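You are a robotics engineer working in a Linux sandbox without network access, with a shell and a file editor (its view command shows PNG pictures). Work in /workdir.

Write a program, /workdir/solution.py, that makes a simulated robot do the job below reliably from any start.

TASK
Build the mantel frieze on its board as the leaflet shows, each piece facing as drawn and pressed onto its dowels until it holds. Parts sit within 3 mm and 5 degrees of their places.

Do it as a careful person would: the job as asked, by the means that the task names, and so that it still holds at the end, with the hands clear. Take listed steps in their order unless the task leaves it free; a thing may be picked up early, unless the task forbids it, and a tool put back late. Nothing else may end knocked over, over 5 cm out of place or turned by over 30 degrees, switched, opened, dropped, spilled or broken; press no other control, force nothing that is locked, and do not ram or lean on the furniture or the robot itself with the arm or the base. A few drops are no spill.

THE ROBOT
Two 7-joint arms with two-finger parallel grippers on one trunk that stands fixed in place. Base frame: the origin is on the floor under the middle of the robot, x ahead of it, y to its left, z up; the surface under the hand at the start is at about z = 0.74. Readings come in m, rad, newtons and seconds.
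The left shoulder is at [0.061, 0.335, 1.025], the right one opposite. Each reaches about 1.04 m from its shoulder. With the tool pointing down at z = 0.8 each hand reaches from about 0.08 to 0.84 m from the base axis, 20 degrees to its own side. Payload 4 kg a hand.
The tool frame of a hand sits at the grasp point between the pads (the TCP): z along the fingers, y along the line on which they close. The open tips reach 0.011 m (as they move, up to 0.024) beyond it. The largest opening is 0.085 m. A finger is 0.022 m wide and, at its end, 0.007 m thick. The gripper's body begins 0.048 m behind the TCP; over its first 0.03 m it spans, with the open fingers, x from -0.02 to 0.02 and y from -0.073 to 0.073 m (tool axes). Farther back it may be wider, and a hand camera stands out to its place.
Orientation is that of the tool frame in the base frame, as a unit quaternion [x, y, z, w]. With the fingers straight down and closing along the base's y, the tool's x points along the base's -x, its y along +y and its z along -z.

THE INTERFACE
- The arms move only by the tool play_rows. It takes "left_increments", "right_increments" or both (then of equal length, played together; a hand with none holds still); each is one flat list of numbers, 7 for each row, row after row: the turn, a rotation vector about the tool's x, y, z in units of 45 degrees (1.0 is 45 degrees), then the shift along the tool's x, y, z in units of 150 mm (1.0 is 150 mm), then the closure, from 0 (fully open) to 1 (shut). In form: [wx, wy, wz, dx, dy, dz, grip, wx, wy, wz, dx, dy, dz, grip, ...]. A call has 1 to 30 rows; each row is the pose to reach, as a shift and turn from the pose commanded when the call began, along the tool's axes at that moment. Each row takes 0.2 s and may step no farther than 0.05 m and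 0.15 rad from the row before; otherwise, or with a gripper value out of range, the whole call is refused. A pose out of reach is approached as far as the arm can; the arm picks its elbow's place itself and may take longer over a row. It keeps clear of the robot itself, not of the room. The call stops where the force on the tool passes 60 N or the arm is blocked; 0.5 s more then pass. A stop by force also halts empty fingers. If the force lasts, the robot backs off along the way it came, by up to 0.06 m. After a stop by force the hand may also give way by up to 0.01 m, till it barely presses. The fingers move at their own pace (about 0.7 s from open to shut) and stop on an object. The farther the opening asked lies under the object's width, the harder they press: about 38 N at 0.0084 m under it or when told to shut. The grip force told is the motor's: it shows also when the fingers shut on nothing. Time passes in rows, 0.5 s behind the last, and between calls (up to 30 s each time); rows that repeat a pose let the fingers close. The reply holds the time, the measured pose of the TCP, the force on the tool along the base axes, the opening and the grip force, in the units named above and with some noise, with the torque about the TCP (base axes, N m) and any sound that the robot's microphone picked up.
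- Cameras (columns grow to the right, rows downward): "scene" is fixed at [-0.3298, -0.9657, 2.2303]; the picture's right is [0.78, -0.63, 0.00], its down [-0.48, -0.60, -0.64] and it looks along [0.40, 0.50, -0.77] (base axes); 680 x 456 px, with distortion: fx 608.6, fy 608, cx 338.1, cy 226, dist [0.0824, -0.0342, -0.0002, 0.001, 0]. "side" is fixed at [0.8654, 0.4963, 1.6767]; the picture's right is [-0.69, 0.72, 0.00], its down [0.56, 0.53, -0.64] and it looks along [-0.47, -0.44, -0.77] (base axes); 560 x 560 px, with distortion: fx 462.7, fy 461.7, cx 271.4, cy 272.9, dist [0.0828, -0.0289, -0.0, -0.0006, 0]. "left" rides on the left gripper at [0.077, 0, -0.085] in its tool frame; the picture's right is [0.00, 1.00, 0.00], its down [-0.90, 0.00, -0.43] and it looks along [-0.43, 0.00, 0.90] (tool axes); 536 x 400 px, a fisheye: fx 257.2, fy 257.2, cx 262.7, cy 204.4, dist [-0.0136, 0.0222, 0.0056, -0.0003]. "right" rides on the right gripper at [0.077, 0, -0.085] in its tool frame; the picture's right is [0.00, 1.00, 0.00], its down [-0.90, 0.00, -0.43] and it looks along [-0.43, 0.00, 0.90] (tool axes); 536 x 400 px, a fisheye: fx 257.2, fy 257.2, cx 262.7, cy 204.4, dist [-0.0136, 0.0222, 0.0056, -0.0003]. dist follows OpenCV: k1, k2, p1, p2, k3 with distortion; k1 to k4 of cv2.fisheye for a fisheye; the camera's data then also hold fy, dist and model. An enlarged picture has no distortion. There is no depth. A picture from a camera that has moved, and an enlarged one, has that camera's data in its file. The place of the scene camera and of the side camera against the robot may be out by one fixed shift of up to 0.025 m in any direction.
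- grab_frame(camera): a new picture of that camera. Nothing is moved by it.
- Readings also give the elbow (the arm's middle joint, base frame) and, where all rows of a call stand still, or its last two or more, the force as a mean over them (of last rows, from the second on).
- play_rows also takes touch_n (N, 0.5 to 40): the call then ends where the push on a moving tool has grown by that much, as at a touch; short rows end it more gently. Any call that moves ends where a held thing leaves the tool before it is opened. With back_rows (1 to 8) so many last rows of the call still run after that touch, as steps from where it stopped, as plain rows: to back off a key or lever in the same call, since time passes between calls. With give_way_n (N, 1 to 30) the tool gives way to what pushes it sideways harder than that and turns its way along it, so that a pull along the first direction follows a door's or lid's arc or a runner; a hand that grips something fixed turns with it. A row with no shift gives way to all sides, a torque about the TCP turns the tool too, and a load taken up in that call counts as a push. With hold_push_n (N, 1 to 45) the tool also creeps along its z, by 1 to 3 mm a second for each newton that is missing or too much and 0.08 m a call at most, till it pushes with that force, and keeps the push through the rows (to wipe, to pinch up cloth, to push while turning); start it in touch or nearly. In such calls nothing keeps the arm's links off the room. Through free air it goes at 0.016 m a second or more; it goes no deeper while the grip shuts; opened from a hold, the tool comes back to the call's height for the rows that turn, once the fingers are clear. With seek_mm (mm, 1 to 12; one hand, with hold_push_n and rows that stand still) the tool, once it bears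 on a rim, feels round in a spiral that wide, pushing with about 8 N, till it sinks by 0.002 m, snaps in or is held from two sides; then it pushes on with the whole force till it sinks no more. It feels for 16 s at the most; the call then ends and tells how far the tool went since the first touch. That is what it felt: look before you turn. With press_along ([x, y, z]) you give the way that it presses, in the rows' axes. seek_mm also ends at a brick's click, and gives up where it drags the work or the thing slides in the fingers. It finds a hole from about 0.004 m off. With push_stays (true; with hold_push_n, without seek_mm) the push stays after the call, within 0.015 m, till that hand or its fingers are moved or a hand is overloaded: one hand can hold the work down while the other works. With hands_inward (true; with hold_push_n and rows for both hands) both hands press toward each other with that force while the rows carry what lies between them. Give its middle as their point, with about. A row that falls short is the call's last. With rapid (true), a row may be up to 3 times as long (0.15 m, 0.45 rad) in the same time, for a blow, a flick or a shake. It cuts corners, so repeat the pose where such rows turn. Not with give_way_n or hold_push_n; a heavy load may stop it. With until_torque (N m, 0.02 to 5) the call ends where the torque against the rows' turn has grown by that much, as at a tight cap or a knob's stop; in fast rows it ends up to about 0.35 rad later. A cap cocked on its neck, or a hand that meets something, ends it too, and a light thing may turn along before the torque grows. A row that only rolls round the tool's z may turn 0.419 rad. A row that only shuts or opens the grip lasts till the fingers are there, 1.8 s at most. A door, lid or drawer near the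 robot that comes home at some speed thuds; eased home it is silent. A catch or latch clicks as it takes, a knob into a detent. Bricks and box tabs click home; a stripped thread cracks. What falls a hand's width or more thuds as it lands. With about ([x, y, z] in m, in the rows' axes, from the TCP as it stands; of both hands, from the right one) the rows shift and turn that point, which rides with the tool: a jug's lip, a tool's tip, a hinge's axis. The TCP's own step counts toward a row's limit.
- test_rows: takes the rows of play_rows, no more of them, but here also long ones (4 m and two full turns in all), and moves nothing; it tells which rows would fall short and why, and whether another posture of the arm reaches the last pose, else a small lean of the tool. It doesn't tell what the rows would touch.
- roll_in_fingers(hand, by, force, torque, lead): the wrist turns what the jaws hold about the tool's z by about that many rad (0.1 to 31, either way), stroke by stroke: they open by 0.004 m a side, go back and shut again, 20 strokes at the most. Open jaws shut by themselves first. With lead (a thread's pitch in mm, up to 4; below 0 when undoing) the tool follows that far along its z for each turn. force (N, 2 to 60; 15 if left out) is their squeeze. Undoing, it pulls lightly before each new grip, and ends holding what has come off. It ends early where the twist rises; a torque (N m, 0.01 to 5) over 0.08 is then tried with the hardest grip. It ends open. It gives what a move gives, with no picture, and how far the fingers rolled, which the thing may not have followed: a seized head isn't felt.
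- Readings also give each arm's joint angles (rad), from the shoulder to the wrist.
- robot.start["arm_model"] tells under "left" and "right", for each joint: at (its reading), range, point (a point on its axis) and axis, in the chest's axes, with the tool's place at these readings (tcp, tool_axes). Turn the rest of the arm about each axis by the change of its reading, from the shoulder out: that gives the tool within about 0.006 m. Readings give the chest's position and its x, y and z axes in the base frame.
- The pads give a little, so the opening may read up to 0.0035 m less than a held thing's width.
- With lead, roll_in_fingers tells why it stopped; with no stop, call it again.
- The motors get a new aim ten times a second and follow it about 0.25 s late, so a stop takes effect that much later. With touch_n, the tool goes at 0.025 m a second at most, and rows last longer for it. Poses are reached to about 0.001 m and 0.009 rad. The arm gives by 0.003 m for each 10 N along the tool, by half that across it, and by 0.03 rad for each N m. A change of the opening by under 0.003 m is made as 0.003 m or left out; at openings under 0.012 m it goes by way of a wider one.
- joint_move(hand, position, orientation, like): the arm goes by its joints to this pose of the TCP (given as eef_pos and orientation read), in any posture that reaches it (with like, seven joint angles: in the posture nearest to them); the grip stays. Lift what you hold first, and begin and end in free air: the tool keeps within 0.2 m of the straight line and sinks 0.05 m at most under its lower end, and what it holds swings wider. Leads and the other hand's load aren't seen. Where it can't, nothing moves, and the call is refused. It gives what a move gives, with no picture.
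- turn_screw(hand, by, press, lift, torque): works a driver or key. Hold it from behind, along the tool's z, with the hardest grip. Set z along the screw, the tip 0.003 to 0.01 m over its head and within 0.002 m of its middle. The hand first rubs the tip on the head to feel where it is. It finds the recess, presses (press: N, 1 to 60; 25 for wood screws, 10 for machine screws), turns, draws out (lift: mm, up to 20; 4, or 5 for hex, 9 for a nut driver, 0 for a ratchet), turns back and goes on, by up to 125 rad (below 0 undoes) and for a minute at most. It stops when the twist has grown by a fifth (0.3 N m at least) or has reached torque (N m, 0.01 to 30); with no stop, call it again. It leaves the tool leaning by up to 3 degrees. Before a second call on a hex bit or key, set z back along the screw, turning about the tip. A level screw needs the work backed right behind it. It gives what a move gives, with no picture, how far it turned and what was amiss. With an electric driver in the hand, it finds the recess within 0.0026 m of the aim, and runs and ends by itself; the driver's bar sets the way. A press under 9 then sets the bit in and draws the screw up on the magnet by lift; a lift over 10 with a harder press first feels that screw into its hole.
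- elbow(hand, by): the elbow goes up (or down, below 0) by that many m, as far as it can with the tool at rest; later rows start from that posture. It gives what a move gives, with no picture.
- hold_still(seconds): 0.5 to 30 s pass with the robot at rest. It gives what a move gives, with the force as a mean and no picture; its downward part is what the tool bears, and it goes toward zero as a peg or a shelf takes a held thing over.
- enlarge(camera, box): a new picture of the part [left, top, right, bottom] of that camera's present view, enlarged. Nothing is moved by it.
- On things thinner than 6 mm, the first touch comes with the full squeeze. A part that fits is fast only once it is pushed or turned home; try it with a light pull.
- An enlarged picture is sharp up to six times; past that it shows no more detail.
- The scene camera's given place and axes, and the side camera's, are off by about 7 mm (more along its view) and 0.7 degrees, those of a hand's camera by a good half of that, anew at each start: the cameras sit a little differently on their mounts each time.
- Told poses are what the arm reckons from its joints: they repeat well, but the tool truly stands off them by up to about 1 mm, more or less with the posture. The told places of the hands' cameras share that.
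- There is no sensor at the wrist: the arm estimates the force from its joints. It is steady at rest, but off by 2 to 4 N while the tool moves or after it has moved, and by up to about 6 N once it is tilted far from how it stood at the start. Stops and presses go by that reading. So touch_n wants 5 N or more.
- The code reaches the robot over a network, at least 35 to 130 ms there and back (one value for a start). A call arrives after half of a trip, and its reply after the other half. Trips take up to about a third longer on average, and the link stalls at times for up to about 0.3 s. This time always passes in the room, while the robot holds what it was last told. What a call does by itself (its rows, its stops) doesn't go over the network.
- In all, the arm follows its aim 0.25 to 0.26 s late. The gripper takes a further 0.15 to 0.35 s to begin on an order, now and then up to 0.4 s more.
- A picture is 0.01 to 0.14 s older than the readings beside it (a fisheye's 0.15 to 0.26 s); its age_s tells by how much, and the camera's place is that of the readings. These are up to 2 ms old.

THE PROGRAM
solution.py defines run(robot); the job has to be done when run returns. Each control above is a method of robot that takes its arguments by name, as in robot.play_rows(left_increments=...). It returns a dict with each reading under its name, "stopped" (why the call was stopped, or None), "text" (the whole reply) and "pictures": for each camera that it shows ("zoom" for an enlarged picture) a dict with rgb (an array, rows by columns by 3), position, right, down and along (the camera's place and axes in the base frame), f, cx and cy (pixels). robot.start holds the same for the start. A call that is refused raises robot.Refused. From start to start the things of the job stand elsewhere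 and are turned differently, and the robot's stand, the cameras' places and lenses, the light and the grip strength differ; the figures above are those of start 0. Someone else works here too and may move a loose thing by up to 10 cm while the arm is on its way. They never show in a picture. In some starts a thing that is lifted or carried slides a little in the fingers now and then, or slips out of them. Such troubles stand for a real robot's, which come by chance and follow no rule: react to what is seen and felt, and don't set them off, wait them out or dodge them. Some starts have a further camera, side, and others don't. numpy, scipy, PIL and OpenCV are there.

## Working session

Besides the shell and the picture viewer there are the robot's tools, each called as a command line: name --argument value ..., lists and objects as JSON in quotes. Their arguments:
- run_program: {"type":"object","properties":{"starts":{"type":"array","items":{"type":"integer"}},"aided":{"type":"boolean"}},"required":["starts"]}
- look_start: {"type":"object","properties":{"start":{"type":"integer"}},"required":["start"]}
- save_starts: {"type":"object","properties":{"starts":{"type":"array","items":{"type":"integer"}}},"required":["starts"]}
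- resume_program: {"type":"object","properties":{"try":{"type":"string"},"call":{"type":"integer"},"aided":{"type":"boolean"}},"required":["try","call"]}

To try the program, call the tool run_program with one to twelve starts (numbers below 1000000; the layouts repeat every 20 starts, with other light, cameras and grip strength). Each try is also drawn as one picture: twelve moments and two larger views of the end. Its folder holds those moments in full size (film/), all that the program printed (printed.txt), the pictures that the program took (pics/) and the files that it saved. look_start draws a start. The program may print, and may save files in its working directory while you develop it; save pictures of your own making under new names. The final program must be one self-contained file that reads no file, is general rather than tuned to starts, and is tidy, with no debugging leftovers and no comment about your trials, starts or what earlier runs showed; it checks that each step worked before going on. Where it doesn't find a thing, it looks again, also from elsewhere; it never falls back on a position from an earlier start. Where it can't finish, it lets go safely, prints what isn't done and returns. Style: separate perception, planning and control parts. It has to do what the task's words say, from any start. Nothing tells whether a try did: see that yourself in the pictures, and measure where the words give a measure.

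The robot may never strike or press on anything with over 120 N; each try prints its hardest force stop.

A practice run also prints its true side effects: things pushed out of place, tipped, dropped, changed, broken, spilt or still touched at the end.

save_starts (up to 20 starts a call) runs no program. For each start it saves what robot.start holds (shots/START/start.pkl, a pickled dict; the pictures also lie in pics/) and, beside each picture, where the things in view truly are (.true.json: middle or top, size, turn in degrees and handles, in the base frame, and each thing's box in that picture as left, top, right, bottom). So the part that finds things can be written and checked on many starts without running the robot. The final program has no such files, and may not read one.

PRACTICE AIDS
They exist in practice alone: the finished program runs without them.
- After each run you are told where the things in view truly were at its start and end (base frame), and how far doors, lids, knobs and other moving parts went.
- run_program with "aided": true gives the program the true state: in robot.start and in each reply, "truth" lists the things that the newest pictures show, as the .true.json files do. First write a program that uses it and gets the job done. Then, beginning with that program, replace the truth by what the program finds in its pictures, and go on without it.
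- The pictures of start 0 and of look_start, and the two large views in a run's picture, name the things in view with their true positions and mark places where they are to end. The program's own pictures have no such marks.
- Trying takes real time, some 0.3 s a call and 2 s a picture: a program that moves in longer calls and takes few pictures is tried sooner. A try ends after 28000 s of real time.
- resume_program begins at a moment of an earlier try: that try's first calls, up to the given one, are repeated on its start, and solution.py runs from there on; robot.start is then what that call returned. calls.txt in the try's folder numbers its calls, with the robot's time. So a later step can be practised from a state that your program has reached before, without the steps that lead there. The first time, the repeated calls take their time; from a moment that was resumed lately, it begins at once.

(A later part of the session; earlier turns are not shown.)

run_program --starts '[59,47,46,49,53,55]'

```text
start 59: the program ran to its end; ended at 1428 s after 752 calls; force stops 0; side effects: none; picture: runs/031_start59/film.png
truly, at the start (base frame, m): grooved block middle [0.331, 0.515, 0.748], turned -38.0 degrees; grooved block middle [0.416, 0.393, 0.748], turned 171.0 degrees; grooved block middle [0.624, 0.59, 0.748], turned 12.0 degrees; grooved block middle [0.584, 0.423, 0.748], turned 90.0 degrees; round rosette middle [0.306, 0.389, 0.747], turned 109.0 degrees; round rosette middle [0.462, 0.604, 0.747], turned 1.0 degrees; round rosette middle [0.732, 0.389, 0.747], turned 85.0 degrees; dark flat band middle [0.304, 0.11, 0.751], turned -90.0 degrees; toothed strip middle [0.505, -0.407, 0.748], turned 42.0 degrees; toothed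 strip middle [0.38, -0.211, 0.748], turned -70.0 degrees; toothed strip middle [0.615, -0.323, 0.748], turned -157.0 degrees; toothed strip middle [0.419, -0.345, 0.748], turned 47.0 degrees; rounded moulding middle [0.366, 0.1, 0.753], turned -90.0 degrees; tall block middle [0.31, -0.18, 0.747], turned -101.0 degrees; tall block middle [0.494, -0.21, 0.747], turned 179.0 degrees; tall block middle [0.692, -0.409, 0.747], turned 88.0 degrees
truly, at the end (base frame, m): grooved block middle [0.552, 0.159, 0.767], turned -90.0 degrees; grooved block middle [0.552, 0.279, 0.767], turned -90.0 degrees; grooved block middle [0.552, -0.081, 0.767], turned -90.0 degrees; grooved block middle [0.552, 0.039, 0.767], turned -90.0 degrees; round rosette middle [0.552, 0.099, 0.765], turned -164.0 degrees; round rosette middle [0.552, 0.219, 0.765], turned 35.0 degrees; round rosette middle [0.552, -0.021, 0.765], turned -128.0 degrees; dark flat band middle [0.509, 0.099, 0.769], turned -90.0 degrees; toothed strip middle [0.49, 0.039, 0.766], turned -90.0 degrees; toothed strip middle [0.49, 0.279, 0.766], turned -90.0 degrees; toothed strip middle [0.49, -0.081, 0.766], turned -90.0 degrees; toothed strip middle [0.49, 0.159, 0.766], turned -90.0 degrees; rounded moulding middle [0.596, 0.099, 0.771], turned -90.0 degrees; tall block middle [0.611, 0.279, 0.775], turned 90.0 degrees; tall block middle [0.611, 0.039, 0.775], turned -90.0 degrees; tall block middle [0.611, 0.159, 0.775], turned 90.0 degrees
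778s END 18 hold; ['4314141'] slides [] stuck [691]

start 47: the program ran to its end; ended at 1523 s after 772 calls; force stops 0; side effects: none; picture: runs/031_start47/film.png
truly, at the start (base frame, m): grooved block middle [0.484, 0.317, 0.748], turned 136.0 degrees; grooved block middle [0.624, 0.32, 0.748], turned 17.0 degrees; grooved block middle [0.573, 0.432, 0.748], turned -154.0 degrees; grooved block middle [0.286, 0.494, 0.748], turned 154.0 degrees; round rosette middle [0.286, 0.344, 0.747], turned 163.0 degrees; round rosette middle [0.401, 0.451, 0.747], turned 132.0 degrees; round rosette middle [0.398, 0.343, 0.747], turned -77.0 degrees; dark flat band middle [0.261, -0.025, 0.751], turned -90.0 degrees; toothed strip middle [0.421, -0.438, 0.748], turned 19.0 degrees; toothed strip middle [0.479, -0.296, 0.748], turned 22.0 degrees; toothed strip middle [0.572, -0.419, 0.748], turned 15.0 degrees; toothed strip middle [0.407, -0.297, 0.748], turned -118.0 degrees; rounded moulding middle [0.314, -0.032, 0.753], turned -90.0 degrees; tall block middle [0.34, -0.342, 0.747], turned -103.0 degrees; tall block middle [0.714, -0.309, 0.747], turned -19.0 degrees; tall block middle [0.589, -0.29, 0.747], turned -6.0 degrees
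truly, at the end (base frame, m): grooved block middle [0.502, 0.18, 0.767], turned -90.0 degrees; grooved block middle [0.502, 0.06, 0.767], turned -90.0 degrees; grooved block middle [0.502, -0.06, 0.767], turned -90.0 degrees; grooved block middle [0.502, -0.18, 0.767], turned -90.0 degrees; round rosette middle [0.502, -0.12, 0.765], turned -128.0 degrees; round rosette middle [0.502, 0.12, 0.765], turned 163.0 degrees; round rosette middle [0.502, 0.0, 0.765], turned -74.0 degrees; dark flat band middle [0.46, 0.0, 0.769], turned 90.0 degrees; toothed strip middle [0.44, -0.06, 0.766], turned -90.0 degrees; toothed strip middle [0.44, 0.06, 0.766], turned -90.0 degrees; toothed strip middle [0.44, -0.18, 0.766], turned -90.0 degrees; toothed strip middle [0.44, 0.18, 0.766], turned -90.0 degrees; rounded moulding middle [0.546, 0.0, 0.771], turned -90.0 degrees; tall block middle [0.561, 0.06, 0.775], turned 90.0 degrees; tall block middle [0.561, -0.18, 0.775], turned -90.0 degrees; tall block middle [0.561, -0.06, 0.775], turned -90.0 degrees
882s END 18 hold; ['4314141', (244, 'rosette slipped out'), (261, 'rosette is not where it was'), (617, 'tall block slipped out'), (689, 'tall block slipped out')] slides [65, 158, 476] stuck [287, 674]

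start 46: the program ran to its end; ended at 1587 s after 810 calls; force stops 0; side effects: none; picture: runs/031_start46/film.png
truly, at the start (base frame, m): grooved block middle [0.528, 0.33, 0.748], turned -139.0 degrees; grooved block middle [0.648, 0.505, 0.748], turned 135.0 degrees; grooved block middle [0.809, 0.377, 0.748], turned -166.0 degrees; grooved block middle [0.705, 0.317, 0.748], turned 173.0 degrees; round rosette middle [0.619, 0.293, 0.747], turned -11.0 degrees; round rosette middle [0.811, 0.468, 0.747], turned 114.0 degrees; round rosette middle [0.547, 0.467, 0.747], turned -111.0 degrees; dark flat band middle [0.454, 0.006, 0.751], turned -93.0 degrees; toothed strip middle [0.507, -0.426, 0.748], turned -173.0 degrees; toothed strip middle [0.876, -0.381, 0.748], turned -19.0 degrees; toothed strip middle [0.699, -0.305, 0.748], turned 57.0 degrees; toothed strip middle [0.478, -0.381, 0.748], turned -169.0 degrees; rounded moulding middle [0.503, 0.021, 0.753], turned -91.0 degrees; tall block middle [0.619, -0.394, 0.747], turned 152.0 degrees; tall block middle [0.832, -0.287, 0.747], turned -102.0 degrees; tall block middle [0.495, -0.313, 0.747], turned -9.0 degrees
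truly, at the end (base frame, m): grooved block middle [0.702, 0.18, 0.767], turned -90.0 degrees; grooved block middle [0.702, -0.18, 0.767], turned -90.0 degrees; grooved block middle [0.702, -0.06, 0.767], turned -90.0 degrees; grooved block middle [0.702, 0.06, 0.767], turned -90.0 degrees; round rosette middle [0.702, 0.12, 0.765], turned 22.0 degrees; round rosette middle [0.702, -0.12, 0.765], turned 27.0 degrees; round rosette middle [0.702, 0.0, 0.765], turned 134.0 degrees; dark flat band middle [0.659, 0.0, 0.769], turned -90.0 degrees; toothed strip middle [0.64, -0.18, 0.766], turned -90.0 degrees; toothed strip middle [0.64, 0.18, 0.766], turned -90.0 degrees; toothed strip middle [0.64, 0.06, 0.766], turned -90.0 degrees; toothed strip middle [0.64, -0.06, 0.766], turned -90.0 degrees; rounded moulding middle [0.746, 0.0, 0.771], turned -90.0 degrees; tall block middle [0.761, -0.06, 0.775], turned 90.0 degrees; tall block middle [0.761, 0.06, 0.775], turned -90.0 degrees; tall block middle [0.761, -0.18, 0.775], turned 90.0 degrees
850s END 18 hold; ['4324041', (252, 'rosette slipped out')] slides [514, 739, 783] stuck [624, 742]

start 49: the program ran to its end; ended at 1509 s after 787 calls; force stops 0; side effects: none; picture: runs/031_start49/film.png
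truly, at the start (base frame, m): grooved block middle [0.595, 0.341, 0.748], turned 112.0 degrees; grooved block middle [0.583, 0.433, 0.748], turned 143.0 degrees; grooved block middle [0.413, 0.422, 0.748], turned -8.0 degrees; grooved block middle [0.689, 0.473, 0.748], turned -14.0 degrees; round rosette middle [0.333, 0.375, 0.747], turned -123.0 degrees; round rosette middle [0.438, 0.548, 0.747], turned 95.0 degrees; round rosette middle [0.333, 0.551, 0.747], turned 125.0 degrees; dark flat band middle [0.329, 0.05, 0.751], turned -88.0 degrees; toothed strip middle [0.404, -0.35, 0.748], turned 116.0 degrees; toothed strip middle [0.62, -0.365, 0.748], turned -88.0 degrees; toothed strip middle [0.505, -0.342, 0.748], turned 119.0 degrees; toothed strip middle [0.306, -0.304, 0.748], turned 22.0 degrees; rounded moulding middle [0.378, 0.066, 0.753], turned -90.0 degrees; tall block middle [0.444, -0.248, 0.747], turned -90.0 degrees; tall block middle [0.636, -0.264, 0.747], turned 90.0 degrees; tall block middle [0.352, -0.23, 0.747], turned 72.0 degrees
truly, at the end (base frame, m): grooved block middle [0.552, 0.23, 0.767], turned -90.0 degrees; grooved block middle [0.552, 0.11, 0.767], turned -90.0 degrees; grooved block middle [0.552, -0.13, 0.767], turned -90.0 degrees; grooved block middle [0.552, -0.01, 0.767], turned -90.0 degrees; round rosette middle [0.552, 0.17, 0.765], turned 144.0 degrees; round rosette middle [0.552, -0.07, 0.765], turned -114.0 degrees; round rosette middle [0.552, 0.05, 0.765], turned 130.0 degrees; dark flat band middle [0.509, 0.05, 0.769], turned -90.0 degrees; toothed strip middle [0.49, 0.11, 0.766], turned -90.0 degrees; toothed strip middle [0.49, -0.13, 0.766], turned -90.0 degrees; toothed strip middle [0.49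, -0.01, 0.766], turned -90.0 degrees; toothed strip middle [0.49, 0.23, 0.766], turned -90.0 degrees; rounded moulding middle [0.596, 0.049, 0.771], turned -90.0 degrees; tall block middle [0.611, 0.109, 0.775], turned -90.0 degrees; tall block middle [0.611, -0.011, 0.775], turned 90.0 degrees; tall block middle [0.611, 0.229, 0.775], turned 90.0 degrees
817s END 18 hold; ['4324041'] slides [] stuck [422, 727]

start 53: the program ran to its end; ended at 1401 s after 756 calls; force stops 0; side effects: none; picture: runs/031_start53/film.png
truly, at the start (base frame, m): grooved block middle [0.428, 0.442, 0.748], turned 136.0 degrees; grooved block middle [0.805, 0.234, 0.748], turned 103.0 degrees; grooved block middle [0.609, 0.426, 0.748], turned 30.0 degrees; grooved block middle [0.614, 0.254, 0.748], turned 1.0 degrees; round rosette middle [0.447, 0.258, 0.747], turned 58.0 degrees; round rosette middle [0.419, 0.345, 0.747], turned 113.0 degrees; round rosette middle [0.519, 0.349, 0.747], turned 128.0 degrees; dark flat band middle [0.353, -0.074, 0.751], turned -87.0 degrees; toothed strip middle [0.376, -0.503, 0.748], turned -139.0 degrees; toothed strip middle [0.613, -0.467, 0.748], turned 66.0 degrees; toothed strip middle [0.714, -0.39, 0.748], turned 108.0 degrees; toothed strip middle [0.491, -0.362, 0.748], turned 130.0 degrees; rounded moulding middle [0.415, -0.053, 0.753], turned -88.0 degrees; tall block middle [0.571, -0.364, 0.747], turned -78.0 degrees; tall block middle [0.371, -0.387, 0.747], turned 97.0 degrees; tall block middle [0.801, -0.298, 0.747], turned 115.0 degrees
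truly, at the end (base frame, m): grooved block middle [0.602, -0.11, 0.767], turned -90.0 degrees; grooved block middle [0.602, -0.23, 0.767], turned -90.0 degrees; grooved block middle [0.601, 0.01, 0.767], turned -90.0 degrees; grooved block middle [0.601, 0.13, 0.767], turned -90.0 degrees; round rosette middle [0.601, 0.07, 0.765], turned 95.0 degrees; round rosette middle [0.602, -0.05, 0.765], turned 119.0 degrees; round rosette middle [0.602, -0.17, 0.765], turned -140.0 degrees; dark flat band middle [0.559, -0.05, 0.769], turned -90.0 degrees; toothed strip middle [0.54, -0.23, 0.766], turned -90.0 degrees; toothed strip middle [0.54, 0.01, 0.766], turned -90.0 degrees; toothed strip middle [0.54, -0.11, 0.766], turned -90.0 degrees; toothed strip middle [0.54, 0.13, 0.766], turned -90.0 degrees; rounded moulding middle [0.645, -0.05, 0.771], turned -90.0 degrees; tall block middle [0.661, -0.23, 0.775], turned -90.0 degrees; tall block middle [0.661, -0.11, 0.775], turned -90.0 degrees; tall block middle [0.661, 0.13, 0.775], turned -90.0 degrees
792s END 18 hold; ['4324041', (560, 'redo -0'), (582, 'tall block is not where it was')] slides [298] stuck [310, 385, 505, 557, 636, 700]

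start 55: the program ran to its end; ended at 1279 s after 710 calls; force stops 0; side effects: none; picture: runs/031_start55/film.png
truly, at the start (base frame, m): grooved block middle [0.427, 0.287, 0.748], turned -168.0 degrees; grooved block middle [0.513, 0.23, 0.748], turned -19.0 degrees; grooved block middle [0.761, 0.262, 0.748], turned 118.0 degrees; grooved block middle [0.659, 0.232, 0.748], turned -84.0 degrees; round rosette middle [0.563, 0.42, 0.747], turned 168.0 degrees; round rosette middle [0.674, 0.318, 0.747], turned -106.0 degrees; round rosette middle [0.529, 0.342, 0.747], turned -60.0 degrees; dark flat band middle [0.352, -0.076, 0.751], turned -88.0 degrees; toothed strip middle [0.484, -0.396, 0.748], turned 81.0 degrees; toothed strip middle [0.371, -0.43, 0.748], turned -178.0 degrees; toothed strip middle [0.467, -0.491, 0.748], turned 11.0 degrees; toothed strip middle [0.629, -0.338, 0.748], turned 28.0 degrees; rounded moulding middle [0.414, -0.082, 0.753], turned -92.0 degrees; tall block middle [0.702, -0.538, 0.747], turned -178.0 degrees; tall block middle [0.378, -0.372, 0.747], turned 62.0 degrees; tall block middle [0.734, 0.016, 0.757], turned 96.0 degrees
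truly, at the end (base frame, m): grooved block middle [0.601, 0.01, 0.767], turned -90.0 degrees; grooved block middle [0.601, 0.13, 0.767], turned -90.0 degrees; grooved block middle [0.601, -0.23, 0.767], turned -90.0 degrees; grooved block middle [0.601, -0.11, 0.767], turned -90.0 degrees; round rosette middle [0.601, -0.05, 0.765], turned 165.0 degrees; round rosette middle [0.601, -0.17, 0.765], turned -15.0 degrees; round rosette middle [0.601, 0.07, 0.765], turned -31.0 degrees; dark flat band middle [0.559, -0.05, 0.769], turned -90.0 degrees; toothed strip middle [0.54, 0.13, 0.766], turned -90.0 degrees; toothed strip middle [0.539, -0.11, 0.766], turned -90.0 degrees; toothed strip middle [0.54, 0.01, 0.766], turned -90.0 degrees; toothed strip middle [0.539, -0.23, 0.766], turned -90.0 degrees; rounded moulding middle [0.645, -0.05, 0.771], turned -90.0 degrees; tall block middle [0.661, 0.01, 0.775], turned 90.0 degrees; tall block middle [0.66, -0.11, 0.775], turned -90.0 degrees; tall block middle [0.661, 0.13, 0.775], turned 90.0 degrees
736s END 18 hold; ['4314141', (125, 'redo -0')] slides [] stuck [102, 122, 128, 226, 257, 617, 648]
```

```bash
cd /workdir && ls runs/031_start47 runs/031_start47/film; python3 -c "
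import cv2; print(cv2.imread('runs/031_start47/film.png').shape)"
```

```text
runs/031_start47:
calls.txt
film
film.png
log.txt
pics
printed.txt
solution.py
start.pkl
state111.pkl
state143.pkl
state176.pkl
state205.pkl
state232.pkl
state259.pkl
state272.pkl
state289.pkl
state333.pkl
state365.pkl
state397.pkl
state428.pkl
state457.pkl
state498.pkl
state517.pkl
state53.pkl
state532.pkl
state561.pkl
state577.pkl
state606.pkl
state624.pkl
state639.pkl
state655.pkl
state676.pkl
state699.pkl
state730.pkl
state82.pkl
views.pkl

runs/031_start47/film:
00_0s.png
01_50s.png
02_100s.png
03_175s.png
04_243s.png
05_344s.png
06_536s.png
07_744s.png
08_971s.png
09_1134s.png
10_1329s.png
11_1523s.png
(1000, 1280, 3)
```

View /workdir/runs/031_start47/film.png

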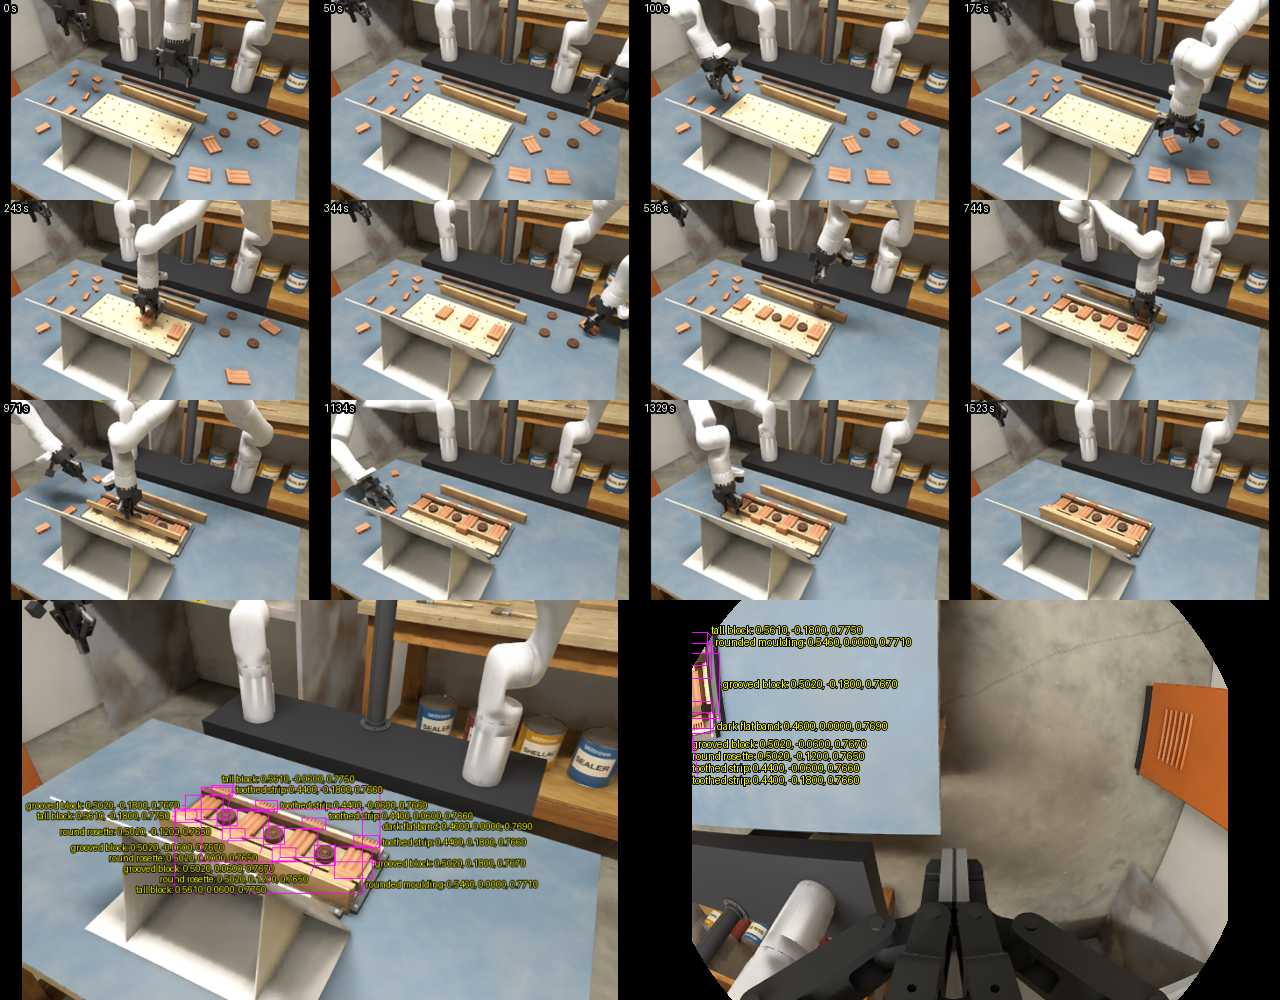

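run_program --starts '[60,61,62,63,64,65,66,67,68,69,70,71]'

```text
start 60: the program ran to its end; ended at 1388 s after 719 calls; force stops 0; side effects: none; picture: runs/032_start60/film.png
truly, at the start (base frame, m): grooved block middle [0.431, 0.452, 0.748], turned 136.0 degrees; grooved block middle [0.504, 0.3, 0.748], turned -140.0 degrees; grooved block middle [0.604, 0.337, 0.748], turned 129.0 degrees; grooved block middle [0.641, 0.247, 0.748], turned 71.0 degrees; round rosette middle [0.4, 0.275, 0.747], turned -64.0 degrees; round rosette middle [0.327, 0.229, 0.747], turned 8.0 degrees; round rosette middle [0.354, 0.353, 0.747], turned -95.0 degrees; dark flat band middle [0.314, -0.102, 0.751], turned -86.0 degrees; toothed strip middle [0.403, -0.549, 0.748], turned -167.0 degrees; toothed strip middle [0.606, -0.428, 0.748], turned 157.0 degrees; toothed strip middle [0.514, -0.381, 0.748], turned 69.0 degrees; toothed strip middle [0.509, -0.468, 0.748], turned 102.0 degrees; rounded moulding middle [0.364, -0.044, 0.753], turned -89.0 degrees; tall block middle [0.71, -0.381, 0.747], turned 68.0 degrees; tall block middle [0.415, -0.344, 0.747], turned 162.0 degrees; tall block middle [0.403, -0.448, 0.747], turned -140.0 degrees
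truly, at the end (base frame, m): grooved block middle [0.552, -0.23, 0.767], turned -90.0 degrees; grooved block middle [0.552, -0.11, 0.767], turned -90.0 degrees; grooved block middle [0.551, 0.01, 0.767], turned -90.0 degrees; grooved block middle [0.551, 0.13, 0.767], turned -90.0 degrees; round rosette middle [0.551, -0.05, 0.765], turned -63.0 degrees; round rosette middle [0.552, -0.17, 0.765], turned 35.0 degrees; round rosette middle [0.551, 0.07, 0.765], turned 24.0 degrees; dark flat band middle [0.509, -0.05, 0.769], turned 90.0 degrees; toothed strip middle [0.49, -0.23, 0.766], turned -90.0 degrees; toothed strip middle [0.49, -0.11, 0.766], turned -90.0 degrees; toothed strip middle [0.489, 0.13, 0.766], turned -90.0 degrees; toothed strip middle [0.49, 0.01, 0.766], turned -90.0 degrees; rounded moulding middle [0.595, -0.05, 0.771], turned -90.0 degrees; tall block middle [0.611, -0.23, 0.775], turned 90.0 degrees; tall block middle [0.611, 0.01, 0.775], turned -90.0 degrees; tall block middle [0.61, 0.13, 0.775], turned 90.0 degrees
926s END 18 hold; ['4314141', (88, 'grooved block is not where it was')] slides [] stuck [206, 292]

start 61: the program ran to its end; ended at 1523 s after 798 calls; force stops 0; side effects: none; picture: runs/032_start61/film.png
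truly, at the start (base frame, m): grooved block middle [0.501, 0.645, 0.748], turned -91.0 degrees; grooved block middle [0.55, 0.392, 0.748], turned -90.0 degrees; grooved block middle [0.738, 0.544, 0.748], turned 102.0 degrees; grooved block middle [0.745, 0.384, 0.748], turned -132.0 degrees; round rosette middle [0.409, 0.365, 0.747], turned 1.0 degrees; round rosette middle [0.654, 0.441, 0.747], turned -125.0 degrees; round rosette middle [0.6, 0.576, 0.747], turned 9.0 degrees; dark flat band middle [0.36, 0.075, 0.751], turned -89.0 degrees; toothed strip middle [0.581, -0.319, 0.748], turned 64.0 degrees; toothed strip middle [0.7, -0.191, 0.748], turned -123.0 degrees; toothed strip middle [0.427, -0.397, 0.748], turned -28.0 degrees; toothed strip middle [0.631, -0.171, 0.748], turned 6.0 degrees; rounded moulding middle [0.408, 0.08, 0.753], turned -91.0 degrees; tall block middle [0.574, -0.157, 0.747], turned -105.0 degrees; tall block middle [0.511, -0.21, 0.747], turned 176.0 degrees; tall block middle [0.503, -0.365, 0.747], turned 48.0 degrees
truly, at the end (base frame, m): grooved block middle [0.602, -0.08, 0.767], turned -90.0 degrees; grooved block middle [0.602, 0.28, 0.767], turned -91.0 degrees; grooved block middle [0.602, 0.04, 0.767], turned -90.0 degrees; grooved block middle [0.602, 0.16, 0.767], turned -90.0 degrees; round rosette middle [0.602, -0.02, 0.765], turned 43.0 degrees; round rosette middle [0.602, 0.1, 0.765], turned -135.0 degrees; round rosette middle [0.602, 0.22, 0.765], turned 44.0 degrees; dark flat band middle [0.559, 0.1, 0.769], turned -90.0 degrees; toothed strip middle [0.54, 0.16, 0.766], turned -90.0 degrees; toothed strip middle [0.54, -0.08, 0.766], turned -90.0 degrees; toothed strip middle [0.54, 0.28, 0.766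], turned -90.0 degrees; toothed strip middle [0.54, 0.04, 0.766], turned -90.0 degrees; rounded moulding middle [0.645, 0.1, 0.771], turned -90.0 degrees; tall block middle [0.661, -0.08, 0.775], turned 90.0 degrees; tall block middle [0.661, 0.16, 0.775], turned 90.0 degrees; tall block middle [0.661, 0.28, 0.775], turned 90.0 degrees
1017s END 18 hold; ['4314141', (61, 'grooved block slipped out'), (63, 'left hand did not get to its pose'), (168, 'grooved block slipped out'), (183, 'grooved block is not where it was'), (202, 'grooved block slipped out'), (432, 'redo 1')] slides [352, 424] stuck [115, 429, 437, 781]

start 62: the program ran to its end; ended at 1456 s after 751 calls; force stops 0; side effects: none; picture: runs/032_start62/film.png
truly, at the start (base frame, m): grooved block middle [0.692, 0.363, 0.748], turned -139.0 degrees; grooved block middle [0.546, 0.347, 0.748], turned -10.0 degrees; grooved block middle [0.453, 0.288, 0.748], turned -7.0 degrees; grooved block middle [0.642, 0.472, 0.748], turned 165.0 degrees; round rosette middle [0.373, 0.219, 0.747], turned 49.0 degrees; round rosette middle [0.391, 0.413, 0.747], turned 83.0 degrees; round rosette middle [0.634, 0.225, 0.747], turned 132.0 degrees; dark flat band middle [0.323, -0.085, 0.751], turned -91.0 degrees; toothed strip middle [0.625, -0.543, 0.748], turned -124.0 degrees; toothed strip middle [0.356, -0.415, 0.748], turned 88.0 degrees; toothed strip middle [0.314, -0.432, 0.748], turned 88.0 degrees; toothed strip middle [0.741, -0.344, 0.748], turned 142.0 degrees; rounded moulding middle [0.366, -0.05, 0.753], turned -90.0 degrees; tall block middle [0.497, -0.477, 0.747], turned 38.0 degrees; tall block middle [0.424, -0.366, 0.747], turned 152.0 degrees; tall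 block middle [0.394, -0.493, 0.747], turned 76.0 degrees
truly, at the end (base frame, m): grooved block middle [0.552, -0.11, 0.767], turned -90.0 degrees; grooved block middle [0.552, 0.01, 0.767], turned -90.0 degrees; grooved block middle [0.552, 0.13, 0.767], turned -90.0 degrees; grooved block middle [0.552, -0.23, 0.767], turned -90.0 degrees; round rosette middle [0.552, -0.05, 0.765], turned 51.0 degrees; round rosette middle [0.552, -0.17, 0.765], turned 118.0 degrees; round rosette middle [0.552, 0.07, 0.765], turned 163.0 degrees; dark flat band middle [0.509, -0.05, 0.769], turned 90.0 degrees; toothed strip middle [0.49, -0.11, 0.766], turned -90.0 degrees; toothed strip middle [0.49, 0.13, 0.766], turned -90.0 degrees; toothed strip middle [0.49, 0.01, 0.766], turned -90.0 degrees; toothed strip middle [0.49, -0.23, 0.766], turned -90.0 degrees; rounded moulding middle [0.596, -0.05, 0.771], turned -90.0 degrees; tall block middle [0.611, -0.23, 0.775], turned 90.0 degrees; tall block middle [0.611, 0.01, 0.775], turned -90.0 degrees; tall block middle [0.611, -0.11, 0.775], turned -90.0 degrees
955s END 18 hold; ['4314141', (85, 'grooved block is not where it was')] slides [578, 625] stuck [341, 598]

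start 63: the program ran to its end; ended at 1348 s after 694 calls; force stops 0; side effects: none; picture: runs/032_start63/film.png
truly, at the start (base frame, m): grooved block middle [0.594, 0.531, 0.748], turned 18.0 degrees; grooved block middle [0.371, 0.387, 0.748], turned 169.0 degrees; grooved block middle [0.487, 0.384, 0.748], turned -69.0 degrees; grooved block middle [0.704, 0.41, 0.748], turned -107.0 degrees; round rosette middle [0.291, 0.392, 0.747], turned -36.0 degrees; round rosette middle [0.438, 0.586, 0.747], turned 177.0 degrees; round rosette middle [0.358, 0.517, 0.747], turned 130.0 degrees; dark flat band middle [0.26, 0.061, 0.751], turned -90.0 degrees; toothed strip middle [0.632, -0.22, 0.748], turned -41.0 degrees; toothed strip middle [0.244, -0.187, 0.748], turned 179.0 degrees; toothed strip middle [0.264, -0.293, 0.748], turned -177.0 degrees; toothed strip middle [0.557, -0.407, 0.748], turned 96.0 degrees; rounded moulding middle [0.302, 0.026, 0.753], turned -90.0 degrees; tall block middle [0.442, -0.279, 0.747], turned -125.0 degrees; tall block middle [0.351, -0.276, 0.747], turned 174.0 degrees; tall block middle [0.348, -0.361, 0.747], turned 138.0 degrees
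truly, at the end (base frame, m): grooved block middle [0.502, -0.011, 0.767], turned -90.0 degrees; grooved block middle [0.502, 0.109, 0.767], turned -90.0 degrees; grooved block middle [0.502, 0.229, 0.767], turned -90.0 degrees; grooved block middle [0.502, -0.131, 0.767], turned -90.0 degrees; round rosette middle [0.502, -0.071, 0.765], turned 166.0 degrees; round rosette middle [0.502, 0.169, 0.765], turned -156.0 degrees; round rosette middle [0.502, 0.049, 0.765], turned 135.0 degrees; dark flat band middle [0.459, 0.049, 0.769], turned -90.0 degrees; toothed strip middle [0.44, -0.131, 0.766], turned -90.0 degrees; toothed strip middle [0.44, 0.23, 0.766], turned -90.0 degrees; toothed strip middle [0.44, 0.11, 0.766], turned -90.0 degrees; toothed strip middle [0.44, -0.011, 0.766], turned -90.0 degrees; rounded moulding middle [0.546, 0.049, 0.771], turned -90.0 degrees; tall block middle [0.561, -0.011, 0.775], turned -90.0 degrees; tall block middle [0.561, 0.229, 0.775], turned 90.0 degrees; tall block middle [0.561, 0.109, 0.775], turned 90.0 degrees
868s END 18 hold; ['4314141'] slides [640] stuck [250, 327, 639]

start 64: the program ran to its end; ended at 1579 s after 818 calls; force stops 0; side effects: none; picture: runs/032_start64/film.png
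truly, at the start (base frame, m): grooved block middle [0.343, 0.519, 0.748], turned 97.0 degrees; grooved block middle [0.445, 0.338, 0.748], turned -151.0 degrees; grooved block middle [0.463, 0.498, 0.748], turned 151.0 degrees; grooved block middle [0.689, 0.288, 0.748], turned -66.0 degrees; round rosette middle [0.332, 0.282, 0.747], turned 106.0 degrees; round rosette middle [0.559, 0.33, 0.747], turned 1.0 degrees; round rosette middle [0.634, 0.453, 0.747], turned -140.0 degrees; dark flat band middle [0.306, 0.012, 0.751], turned -87.0 degrees; toothed strip middle [0.386, -0.387, 0.748], turned 137.0 degrees; toothed strip middle [0.566, -0.321, 0.748], turned 69.0 degrees; toothed strip middle [0.366, -0.501, 0.748], turned -167.0 degrees; toothed strip middle [0.667, -0.296, 0.748], turned -27.0 degrees; rounded moulding middle [0.363, -0.001, 0.753], turned -90.0 degrees; tall block middle [0.481, -0.356, 0.747], turned -144.0 degrees; tall block middle [0.356, -0.306, 0.747], turned 105.0 degrees; tall block middle [0.573, -0.447, 0.747], turned 60.0 degrees
truly, at the end (base frame, m): grooved block middle [0.552, -0.061, 0.767], turned -90.0 degrees; grooved block middle [0.552, 0.179, 0.767], turned -90.0 degrees; grooved block middle [0.552, 0.059, 0.767], turned -90.0 degrees; grooved block middle [0.552, -0.181, 0.767], turned -90.0 degrees; round rosette middle [0.552, -0.121, 0.765], turned 136.0 degrees; round rosette middle [0.552, 0.119, 0.765], turned 34.0 degrees; round rosette middle [0.552, -0.001, 0.765], turned -139.0 degrees; dark flat band middle [0.509, -0.001, 0.769], turned 90.0 degrees; toothed strip middle [0.49, 0.179, 0.766], turned -90.0 degrees; toothed strip middle [0.49, -0.061, 0.766], turned -90.0 degrees; toothed strip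 middle [0.49, 0.059, 0.766], turned -90.0 degrees; toothed strip middle [0.49, -0.181, 0.766], turned -90.0 degrees; rounded moulding middle [0.596, -0.001, 0.771], turned -90.0 degrees; tall block middle [0.611, -0.181, 0.775], turned 90.0 degrees; tall block middle [0.611, 0.179, 0.775], turned 90.0 degrees; tall block middle [0.611, 0.059, 0.775], turned 90.0 degrees
1088s END 18 hold; ['4314141', (95, 'grooved block slipped out'), (276, 'redo -0'), (306, 'dark band slipped out'), (612, 'tall block slipped out')] slides [646] stuck [273, 716]

start 65: the program ran to its end; ended at 2657 s after 1112 calls; force stops 0; side effects: none; picture: runs/032_start65/film.png
truly, at the start (base frame, m): grooved block middle [0.747, 0.282, 0.748], turned -104.0 degrees; grooved block middle [0.397, 0.438, 0.748], turned 137.0 degrees; grooved block middle [0.44, 0.294, 0.748], turned -109.0 degrees; grooved block middle [0.547, 0.474, 0.748], turned 141.0 degrees; round rosette middle [0.283, 0.28, 0.747], turned -55.0 degrees; round rosette middle [0.3, 0.365, 0.747], turned 135.0 degrees; round rosette middle [0.707, 0.4, 0.747], turned 140.0 degrees; dark flat band middle [0.332, -0.018, 0.751], turned -90.0 degrees; toothed strip middle [0.375, -0.262, 0.748], turned 103.0 degrees; toothed strip middle [0.509, -0.332, 0.748], turned -89.0 degrees; toothed strip middle [0.562, -0.365, 0.748], turned 167.0 degrees; toothed strip middle [0.414, -0.497, 0.748], turned -168.0 degrees; rounded moulding middle [0.366, 0.0, 0.753], turned -90.0 degrees; tall block middle [0.488, -0.474, 0.747], turned -69.0 degrees; tall block middle [0.334, -0.336, 0.747], turned 133.0 degrees; tall block middle [0.718, -0.4, 0.747], turned 177.0 degrees
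truly, at the end (base frame, m): grooved block middle [0.552, -0.181, 0.767], turned -90.0 degrees; grooved block middle [0.552, 0.059, 0.767], turned -90.0 degrees; grooved block middle [0.552, 0.179, 0.767], turned -90.0 degrees; grooved block middle [0.552, -0.061, 0.767], turned -90.0 degrees; round rosette middle [0.552, -0.121, 0.765], turned -16.0 degrees; round rosette middle [0.552, -0.001, 0.765], turned -15.0 degrees; round rosette middle [0.552, 0.119, 0.765], turned 171.0 degrees; dark flat band middle [0.703, 0.352, 0.751], turned -30.0 degrees; toothed strip middle [0.399, -0.311, 0.748], turned 99.0 degrees; toothed strip middle [0.509, -0.332, 0.748], turned -89.0 degrees; toothed strip middle [0.562, -0.365, 0.748], turned 167.0 degrees; toothed strip middle [0.414, -0.497, 0.748], turned -168.0 degrees; rounded moulding middle [0.36, 0.0, 0.753], turned -89.0 degrees; tall block middle [0.488, -0.474, 0.747], turned -69.0 degrees; tall block middle [0.334, -0.336, 0.747], turned 133.0 degrees; tall block middle [0.718, -0.4, 0.747], turned 177.0 degrees
1680s END 7 hold; ['4314141', (281, 'dark band slipped out'), (312, 'toothed strip is not where it was'), (354, 'survey'), (406, 'drag'), (447, 'survey'), (500, 'fingers met something on their way to dark band'), (523, 'fingers met something on their way to dark band'), (545, 'fingers met something on their way to dark band'), (567, 'fingers met something on their way to dark band'), (591, 'fingers met something on their way to dark band'), (610, 'fingers met something on their way to dark band'), (632, 'fingers met something on their way to dark band'), (656, 'fingers met something on their way to dark band'), (678, 'fingers met something on their way to dark band'), (702, 'fingers met something on their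 way to dark band'), (746, 'survey'), (764, 'drag'), (800, 'gap -8'), (806, 'something is in way under dark band'), (839, 'survey'), (878, 'redo 1'), (890, 'redo 0'), (902, 'redo 0'), (920, 'redo 1'), (920, 'dark band does not go onto its dowels'), (923, 'gap -6'), (973, 'redo 1'), (985, 'redo 1'), (997, 'redo 1'), (1009, 'redo 1'), (1009, 'dark band does not go onto its dowels'), (1012, 'gap -6'), (1056, 'redo 0'), (1071, 'redo 0'), (1083, 'redo 1'), (1101, 'redo 1'), (1101, 'dark band does not go onto its dowels'), (1101, 'GIVEUP', 'dark band does not go onto its dowels'), (1104, 'gap -6')] slides [93, 804, 951, 1101] stuck [224, 873, 885, 897, 915, 968, 980, 992, 1004, 1051, 1066, 1078, 1096]

start 66: the program ran to its end; ended at 1546 s after 803 calls; force stops 0; side effects: none; picture: runs/032_start66/film.png
truly, at the start (base frame, m): grooved block middle [0.528, 0.33, 0.748], turned -139.0 degrees; grooved block middle [0.648, 0.505, 0.748], turned 135.0 degrees; grooved block middle [0.809, 0.377, 0.748], turned -166.0 degrees; grooved block middle [0.705, 0.317, 0.748], turned 173.0 degrees; round rosette middle [0.618, 0.294, 0.747], turned -11.0 degrees; round rosette middle [0.811, 0.468, 0.747], turned 114.0 degrees; round rosette middle [0.546, 0.467, 0.747], turned -111.0 degrees; dark flat band middle [0.454, 0.006, 0.751], turned -93.0 degrees; toothed strip middle [0.507, -0.426, 0.748], turned -173.0 degrees; toothed strip middle [0.876, -0.381, 0.748], turned -19.0 degrees; toothed strip middle [0.699, -0.305, 0.748], turned 57.0 degrees; toothed strip middle [0.478, -0.381, 0.748], turned -169.0 degrees; rounded moulding middle [0.503, 0.021, 0.753], turned -91.0 degrees; tall block middle [0.619, -0.394, 0.747], turned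 152.0 degrees; tall block middle [0.832, -0.287, 0.747], turned -102.0 degrees; tall block middle [0.495, -0.313, 0.747], turned -9.0 degrees
truly, at the end (base frame, m): grooved block middle [0.701, 0.18, 0.767], turned -90.0 degrees; grooved block middle [0.702, -0.18, 0.767], turned -90.0 degrees; grooved block middle [0.702, -0.06, 0.767], turned -90.0 degrees; grooved block middle [0.701, 0.06, 0.767], turned -90.0 degrees; round rosette middle [0.701, 0.12, 0.765], turned 22.0 degrees; round rosette middle [0.702, -0.12, 0.765], turned 88.0 degrees; round rosette middle [0.701, 0.0, 0.765], turned -16.0 degrees; dark flat band middle [0.659, 0.0, 0.769], turned -90.0 degrees; toothed strip middle [0.64, -0.18, 0.766], turned -90.0 degrees; toothed strip middle [0.64, 0.18, 0.766], turned -90.0 degrees; toothed strip middle [0.64, 0.06, 0.766], turned -90.0 degrees; toothed strip middle [0.64, -0.06, 0.766], turned -90.0 degrees; rounded moulding middle [0.745, 0.0, 0.771], turned -90.0 degrees; tall block middle [0.761, -0.06, 0.775], turned 90.0 degrees; tall block middle [0.761, 0.06, 0.775], turned -90.0 degrees; tall block middle [0.761, -0.18, 0.775], turned 90.0 degrees
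995s END 18 hold; ['4324041', (412, 'toothed strip is not where it was'), (488, 'redo 1'), (542, 'redo 0')] slides [542] stuck [256, 485, 537, 632, 739]

start 67: the program ran to its end; ended at 1374 s after 732 calls; force stops 0; side effects: none; picture: runs/032_start67/film.png
truly, at the start (base frame, m): grooved block middle [0.484, 0.317, 0.748], turned 136.0 degrees; grooved block middle [0.624, 0.32, 0.748], turned 17.0 degrees; grooved block middle [0.573, 0.432, 0.748], turned -154.0 degrees; grooved block middle [0.286, 0.494, 0.748], turned 154.0 degrees; round rosette middle [0.286, 0.344, 0.747], turned 163.0 degrees; round rosette middle [0.401, 0.451, 0.747], turned 132.0 degrees; round rosette middle [0.398, 0.343, 0.747], turned -77.0 degrees; dark flat band middle [0.261, -0.025, 0.751], turned -90.0 degrees; toothed strip middle [0.421, -0.438, 0.748], turned 19.0 degrees; toothed strip middle [0.479, -0.296, 0.748], turned 22.0 degrees; toothed strip middle [0.572, -0.419, 0.748], turned 15.0 degrees; toothed strip middle [0.407, -0.297, 0.748], turned -118.0 degrees; rounded moulding middle [0.314, -0.032, 0.753], turned -90.0 degrees; tall block middle [0.34, -0.342, 0.747], turned -103.0 degrees; tall block middle [0.714, -0.309, 0.747], turned -19.0 degrees; tall block middle [0.589, -0.29, 0.747], turned -6.0 degrees
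truly, at the end (base frame, m): grooved block middle [0.502, 0.18, 0.767], turned -90.0 degrees; grooved block middle [0.502, 0.06, 0.767], turned -90.0 degrees; grooved block middle [0.502, -0.06, 0.767], turned -90.0 degrees; grooved block middle [0.502, -0.18, 0.767], turned -90.0 degrees; round rosette middle [0.502, -0.12, 0.765], turned 133.0 degrees; round rosette middle [0.502, 0.12, 0.765], turned 159.0 degrees; round rosette middle [0.502, 0.0, 0.765], turned -75.0 degrees; dark flat band middle [0.459, -0.001, 0.769], turned 90.0 degrees; toothed strip middle [0.44, -0.061, 0.766], turned -90.0 degrees; toothed strip middle [0.44, 0.059, 0.766], turned -90.0 degrees; toothed strip middle [0.44, -0.181, 0.766], turned -90.0 degrees; toothed strip middle [0.44, 0.179, 0.766], turned -90.0 degrees; rounded moulding middle [0.545, 0.0, 0.771], turned -90.0 degrees; tall block middle [0.561, 0.06, 0.775], turned -90.0 degrees; tall block middle [0.561, -0.18, 0.775], turned -90.0 degrees; tall block middle [0.561, -0.06, 0.775], turned 90.0 degrees
934s END 18 hold; ['4314141', (619, 'redo -0'), (627, 'redo -0'), (635, 'redo -0')] slides [511, 547, 593] stuck [221, 252, 467, 533, 570, 616, 624, 632, 676]

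start 68: the program ran to its end; ended at 1636 s after 808 calls; force stops 0; side effects: none; picture: runs/032_start68/film.png
truly, at the start (base frame, m): grooved block middle [0.595, 0.401, 0.748], turned -24.0 degrees; grooved block middle [0.429, 0.41, 0.748], turned -48.0 degrees; grooved block middle [0.65, 0.495, 0.748], turned 106.0 degrees; grooved block middle [0.709, 0.393, 0.748], turned -57.0 degrees; round rosette middle [0.484, 0.613, 0.747], turned -94.0 degrees; round rosette middle [0.408, 0.598, 0.747], turned 118.0 degrees; round rosette middle [0.754, 0.612, 0.747], turned 84.0 degrees; dark flat band middle [0.422, 0.104, 0.751], turned -91.0 degrees; toothed strip middle [0.494, -0.249, 0.748], turned -139.0 degrees; toothed strip middle [0.426, -0.301, 0.748], turned 177.0 degrees; toothed strip middle [0.523, -0.339, 0.748], turned 139.0 degrees; toothed strip middle [0.689, -0.213, 0.748], turned -145.0 degrees; rounded moulding middle [0.464, 0.102, 0.753], turned -92.0 degrees; tall block middle [0.614, -0.343, 0.747], turned 3.0 degrees; tall block middle [0.867, -0.101, 0.747], turned 167.0 degrees; tall block middle [0.559, -0.178, 0.747], turned -72.0 degrees
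truly, at the end (base frame, m): grooved block middle [0.652, 0.159, 0.767], turned -90.0 degrees; grooved block middle [0.652, -0.081, 0.767], turned -90.0 degrees; grooved block middle [0.652, 0.039, 0.767], turned -90.0 degrees; grooved block middle [0.652, 0.279, 0.767], turned -90.0 degrees; round rosette middle [0.652, 0.099, 0.765], turned -95.0 degrees; round rosette middle [0.652, 0.219, 0.765], turned 136.0 degrees; round rosette middle [0.652, -0.021, 0.765], turned -36.0 degrees; dark flat band middle [0.609, 0.099, 0.769], turned -90.0 degrees; toothed strip middle [0.59, 0.039, 0.766], turned -90.0 degrees; toothed strip middle [0.59, -0.081, 0.766], turned -90.0 degrees; toothed strip middle [0.59, 0.159, 0.766], turned -90.0 degrees; toothed strip middle [0.59, 0.279, 0.766], turned -90.0 degrees; rounded moulding middle [0.695, 0.099, 0.771], turned -90.0 degrees; tall block middle [0.711, -0.081, 0.775], turned 90.0 degrees; tall block middle [0.711, 0.039, 0.775], turned -90.0 degrees; tall block middle [0.711, 0.159, 0.775], turned 90.0 degrees
1177s END 18 hold; ['4324041', (393, 'redo 1'), (615, 'survey'), (747, 'redo -0')] slides [157, 648] stuck [390, 489, 550, 633, 744]

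start 69: the program ran to its end; ended at 1592 s after 817 calls; force stops 0; side effects: none; picture: runs/032_start69/film.png
truly, at the start (base frame, m): grooved block middle [0.595, 0.341, 0.748], turned 112.0 degrees; grooved block middle [0.583, 0.433, 0.748], turned 143.0 degrees; grooved block middle [0.413, 0.422, 0.748], turned -8.0 degrees; grooved block middle [0.689, 0.473, 0.748], turned -14.0 degrees; round rosette middle [0.333, 0.375, 0.747], turned -123.0 degrees; round rosette middle [0.438, 0.548, 0.747], turned 95.0 degrees; round rosette middle [0.333, 0.551, 0.747], turned 125.0 degrees; dark flat band middle [0.329, 0.05, 0.751], turned -88.0 degrees; toothed strip middle [0.404, -0.35, 0.748], turned 116.0 degrees; toothed strip middle [0.62, -0.365, 0.748], turned -88.0 degrees; toothed strip middle [0.505, -0.342, 0.748], turned 119.0 degrees; toothed strip middle [0.306, -0.304, 0.748], turned 22.0 degrees; rounded moulding middle [0.378, 0.066, 0.753], turned -90.0 degrees; tall block middle [0.444, -0.248, 0.747], turned -90.0 degrees; tall block middle [0.636, -0.264, 0.747], turned 90.0 degrees; tall block middle [0.352, -0.23, 0.747], turned 72.0 degrees
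truly, at the end (base frame, m): grooved block middle [0.552, 0.23, 0.767], turned -91.0 degrees; grooved block middle [0.552, 0.11, 0.767], turned -90.0 degrees; grooved block middle [0.552, -0.13, 0.767], turned -90.0 degrees; grooved block middle [0.552, -0.01, 0.767], turned -90.0 degrees; round rosette middle [0.552, 0.17, 0.765], turned 148.0 degrees; round rosette middle [0.552, -0.07, 0.765], turned -113.0 degrees; round rosette middle [0.552, 0.05, 0.765], turned 134.0 degrees; dark flat band middle [0.509, 0.05, 0.769], turned -90.0 degrees; toothed strip middle [0.49, 0.11, 0.766], turned -90.0 degrees; toothed strip middle [0.49, -0.13, 0.766], turned -90.0 degrees; toothed strip middle [0.49, -0.01, 0.766], turned -90.0 degrees; toothed strip middle [0.49, 0.23, 0.766], turned -90.0 degrees; rounded moulding middle [0.595, 0.05, 0.771], turned -90.0 degrees; tall block middle [0.611, 0.11, 0.775], turned 90.0 degrees; tall block middle [0.611, -0.01, 0.775], turned -90.0 degrees; tall block middle [0.611, 0.23, 0.775], turned 90.0 degrees
1045s END 18 hold; ['4314141', (89, 'grooved block is not where it was'), (438, 'redo -0'), (446, 'redo -0')] slides [511] stuck [435, 443, 751]

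start 70: the program ran to its end; ended at 1688 s after 854 calls; force stops 0; side effects: none; picture: runs/032_start70/film.png
truly, at the start (base frame, m): grooved block middle [0.798, 0.355, 0.748], turned 97.0 degrees; grooved block middle [0.462, 0.475, 0.748], turned -83.0 degrees; grooved block middle [0.601, 0.29, 0.748], turned -65.0 degrees; grooved block middle [0.735, 0.253, 0.748], turned 56.0 degrees; round rosette middle [0.473, 0.255, 0.747], turned -31.0 degrees; round rosette middle [0.495, 0.367, 0.747], turned 47.0 degrees; round rosette middle [0.65, 0.458, 0.747], turned -85.0 degrees; dark flat band middle [0.41, -0.04, 0.751], turned -88.0 degrees; toothed strip middle [0.835, -0.316, 0.748], turned 95.0 degrees; toothed strip middle [0.663, -0.459, 0.748], turned 174.0 degrees; toothed strip middle [0.439, -0.363, 0.748], turned 88.0 degrees; toothed strip middle [0.501, -0.455, 0.748], turned 127.0 degrees; rounded moulding middle [0.456, -0.103, 0.753], turned -91.0 degrees; tall block middle [0.668, -0.385, 0.747], turned -3.0 degrees; tall block middle [0.516, -0.322, 0.747], turned -44.0 degrees; tall block middle [0.58, -0.411, 0.747], turned 133.0 degrees
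truly, at the end (base frame, m): grooved block middle [0.652, -0.11, 0.767], turned -90.0 degrees; grooved block middle [0.652, -0.23, 0.767], turned -90.0 degrees; grooved block middle [0.652, 0.13, 0.767], turned -90.0 degrees; grooved block middle [0.652, 0.01, 0.767], turned -90.0 degrees; round rosette middle [0.652, -0.05, 0.765], turned 32.0 degrees; round rosette middle [0.652, 0.07, 0.765], turned 74.0 degrees; round rosette middle [0.652, -0.17, 0.765], turned 76.0 degrees; dark flat band middle [0.609, -0.05, 0.769], turned -90.0 degrees; toothed strip middle [0.59, 0.13, 0.766], turned -90.0 degrees; toothed strip middle [0.59, -0.23, 0.766], turned -90.0 degrees; toothed strip middle [0.59, 0.01, 0.766], turned -90.0 degrees; toothed strip middle [0.59, -0.11, 0.766], turned -90.0 degrees; rounded moulding middle [0.696, -0.05, 0.771], turned -90.0 degrees; tall block middle [0.711, 0.01, 0.775], turned -90.0 degrees; tall block middle [0.711, -0.23, 0.775], turned -90.0 degrees; tall block middle [0.711, -0.11, 0.775], turned -90.0 degrees
1120s END 18 hold; ['4314141', (58, 'grooved block is not where it was'), (445, 'toothed strip slipped out'), (687, 'tall block slipped out')] slides [] stuck [552, 603, 731]

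start 71: the program ran to its end; ended at 1524 s after 796 calls; force stops 0; side effects: none; picture: runs/032_start71/film.png
truly, at the start (base frame, m): grooved block middle [0.393, 0.506, 0.748], turned 54.0 degrees; grooved block middle [0.491, 0.285, 0.748], turned 118.0 degrees; grooved block middle [0.843, 0.28, 0.748], turned -3.0 degrees; grooved block middle [0.728, 0.441, 0.748], turned -179.0 degrees; round rosette middle [0.532, 0.465, 0.747], turned -150.0 degrees; round rosette middle [0.47, 0.366, 0.747], turned 88.0 degrees; round rosette middle [0.377, 0.335, 0.747], turned 80.0 degrees; dark flat band middle [0.386, 0.024, 0.751], turned 90.0 degrees; toothed strip middle [0.649, -0.371, 0.748], turned 86.0 degrees; toothed strip middle [0.61, -0.294, 0.748], turned 140.0 degrees; toothed strip middle [0.549, -0.375, 0.748], turned 133.0 degrees; toothed strip middle [0.722, -0.369, 0.748], turned -118.0 degrees; rounded moulding middle [0.416, 0.0, 0.753], turned -90.0 degrees; tall block middle [0.706, -0.262, 0.747], turned 42.0 degrees; tall block middle [0.836, -0.324, 0.747], turned 24.0 degrees; tall block middle [0.423, -0.516, 0.747], turned 89.0 degrees
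truly, at the end (base frame, m): grooved block middle [0.602, -0.18, 0.767], turned -90.0 degrees; grooved block middle [0.602, 0.18, 0.767], turned -90.0 degrees; grooved block middle [0.602, -0.06, 0.767], turned -90.0 degrees; grooved block middle [0.602, 0.06, 0.767], turned -90.0 degrees; round rosette middle [0.602, 0.12, 0.765], turned -122.0 degrees; round rosette middle [0.602, 0.0, 0.765], turned 74.0 degrees; round rosette middle [0.602, -0.12, 0.765], turned 134.0 degrees; dark flat band middle [0.559, 0.0, 0.769], turned 90.0 degrees; toothed strip middle [0.54, -0.06, 0.766], turned -90.0 degrees; toothed strip middle [0.54, 0.06, 0.766], turned -90.0 degrees; toothed strip middle [0.54, 0.18, 0.766], turned -90.0 degrees; toothed strip middle [0.54, -0.18, 0.766], turned -90.0 degrees; rounded moulding middle [0.646, 0.0, 0.771], turned -90.0 degrees; tall block middle [0.661, -0.06, 0.775], turned 90.0 degrees; tall block middle [0.661, 0.18, 0.775], turned 90.0 degrees; tall block middle [0.661, 0.06, 0.775], turned 90.0 degrees
1049s END 18 hold; ['4314141', (63, 'grooved block slipped out'), (81, 'grooved block slipped out'), (211, 'rosette is not where it was'), (321, 'drag'), (681, 'redo -0')] slides [292, 655] stuck [291, 524, 589, 630, 678]
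```

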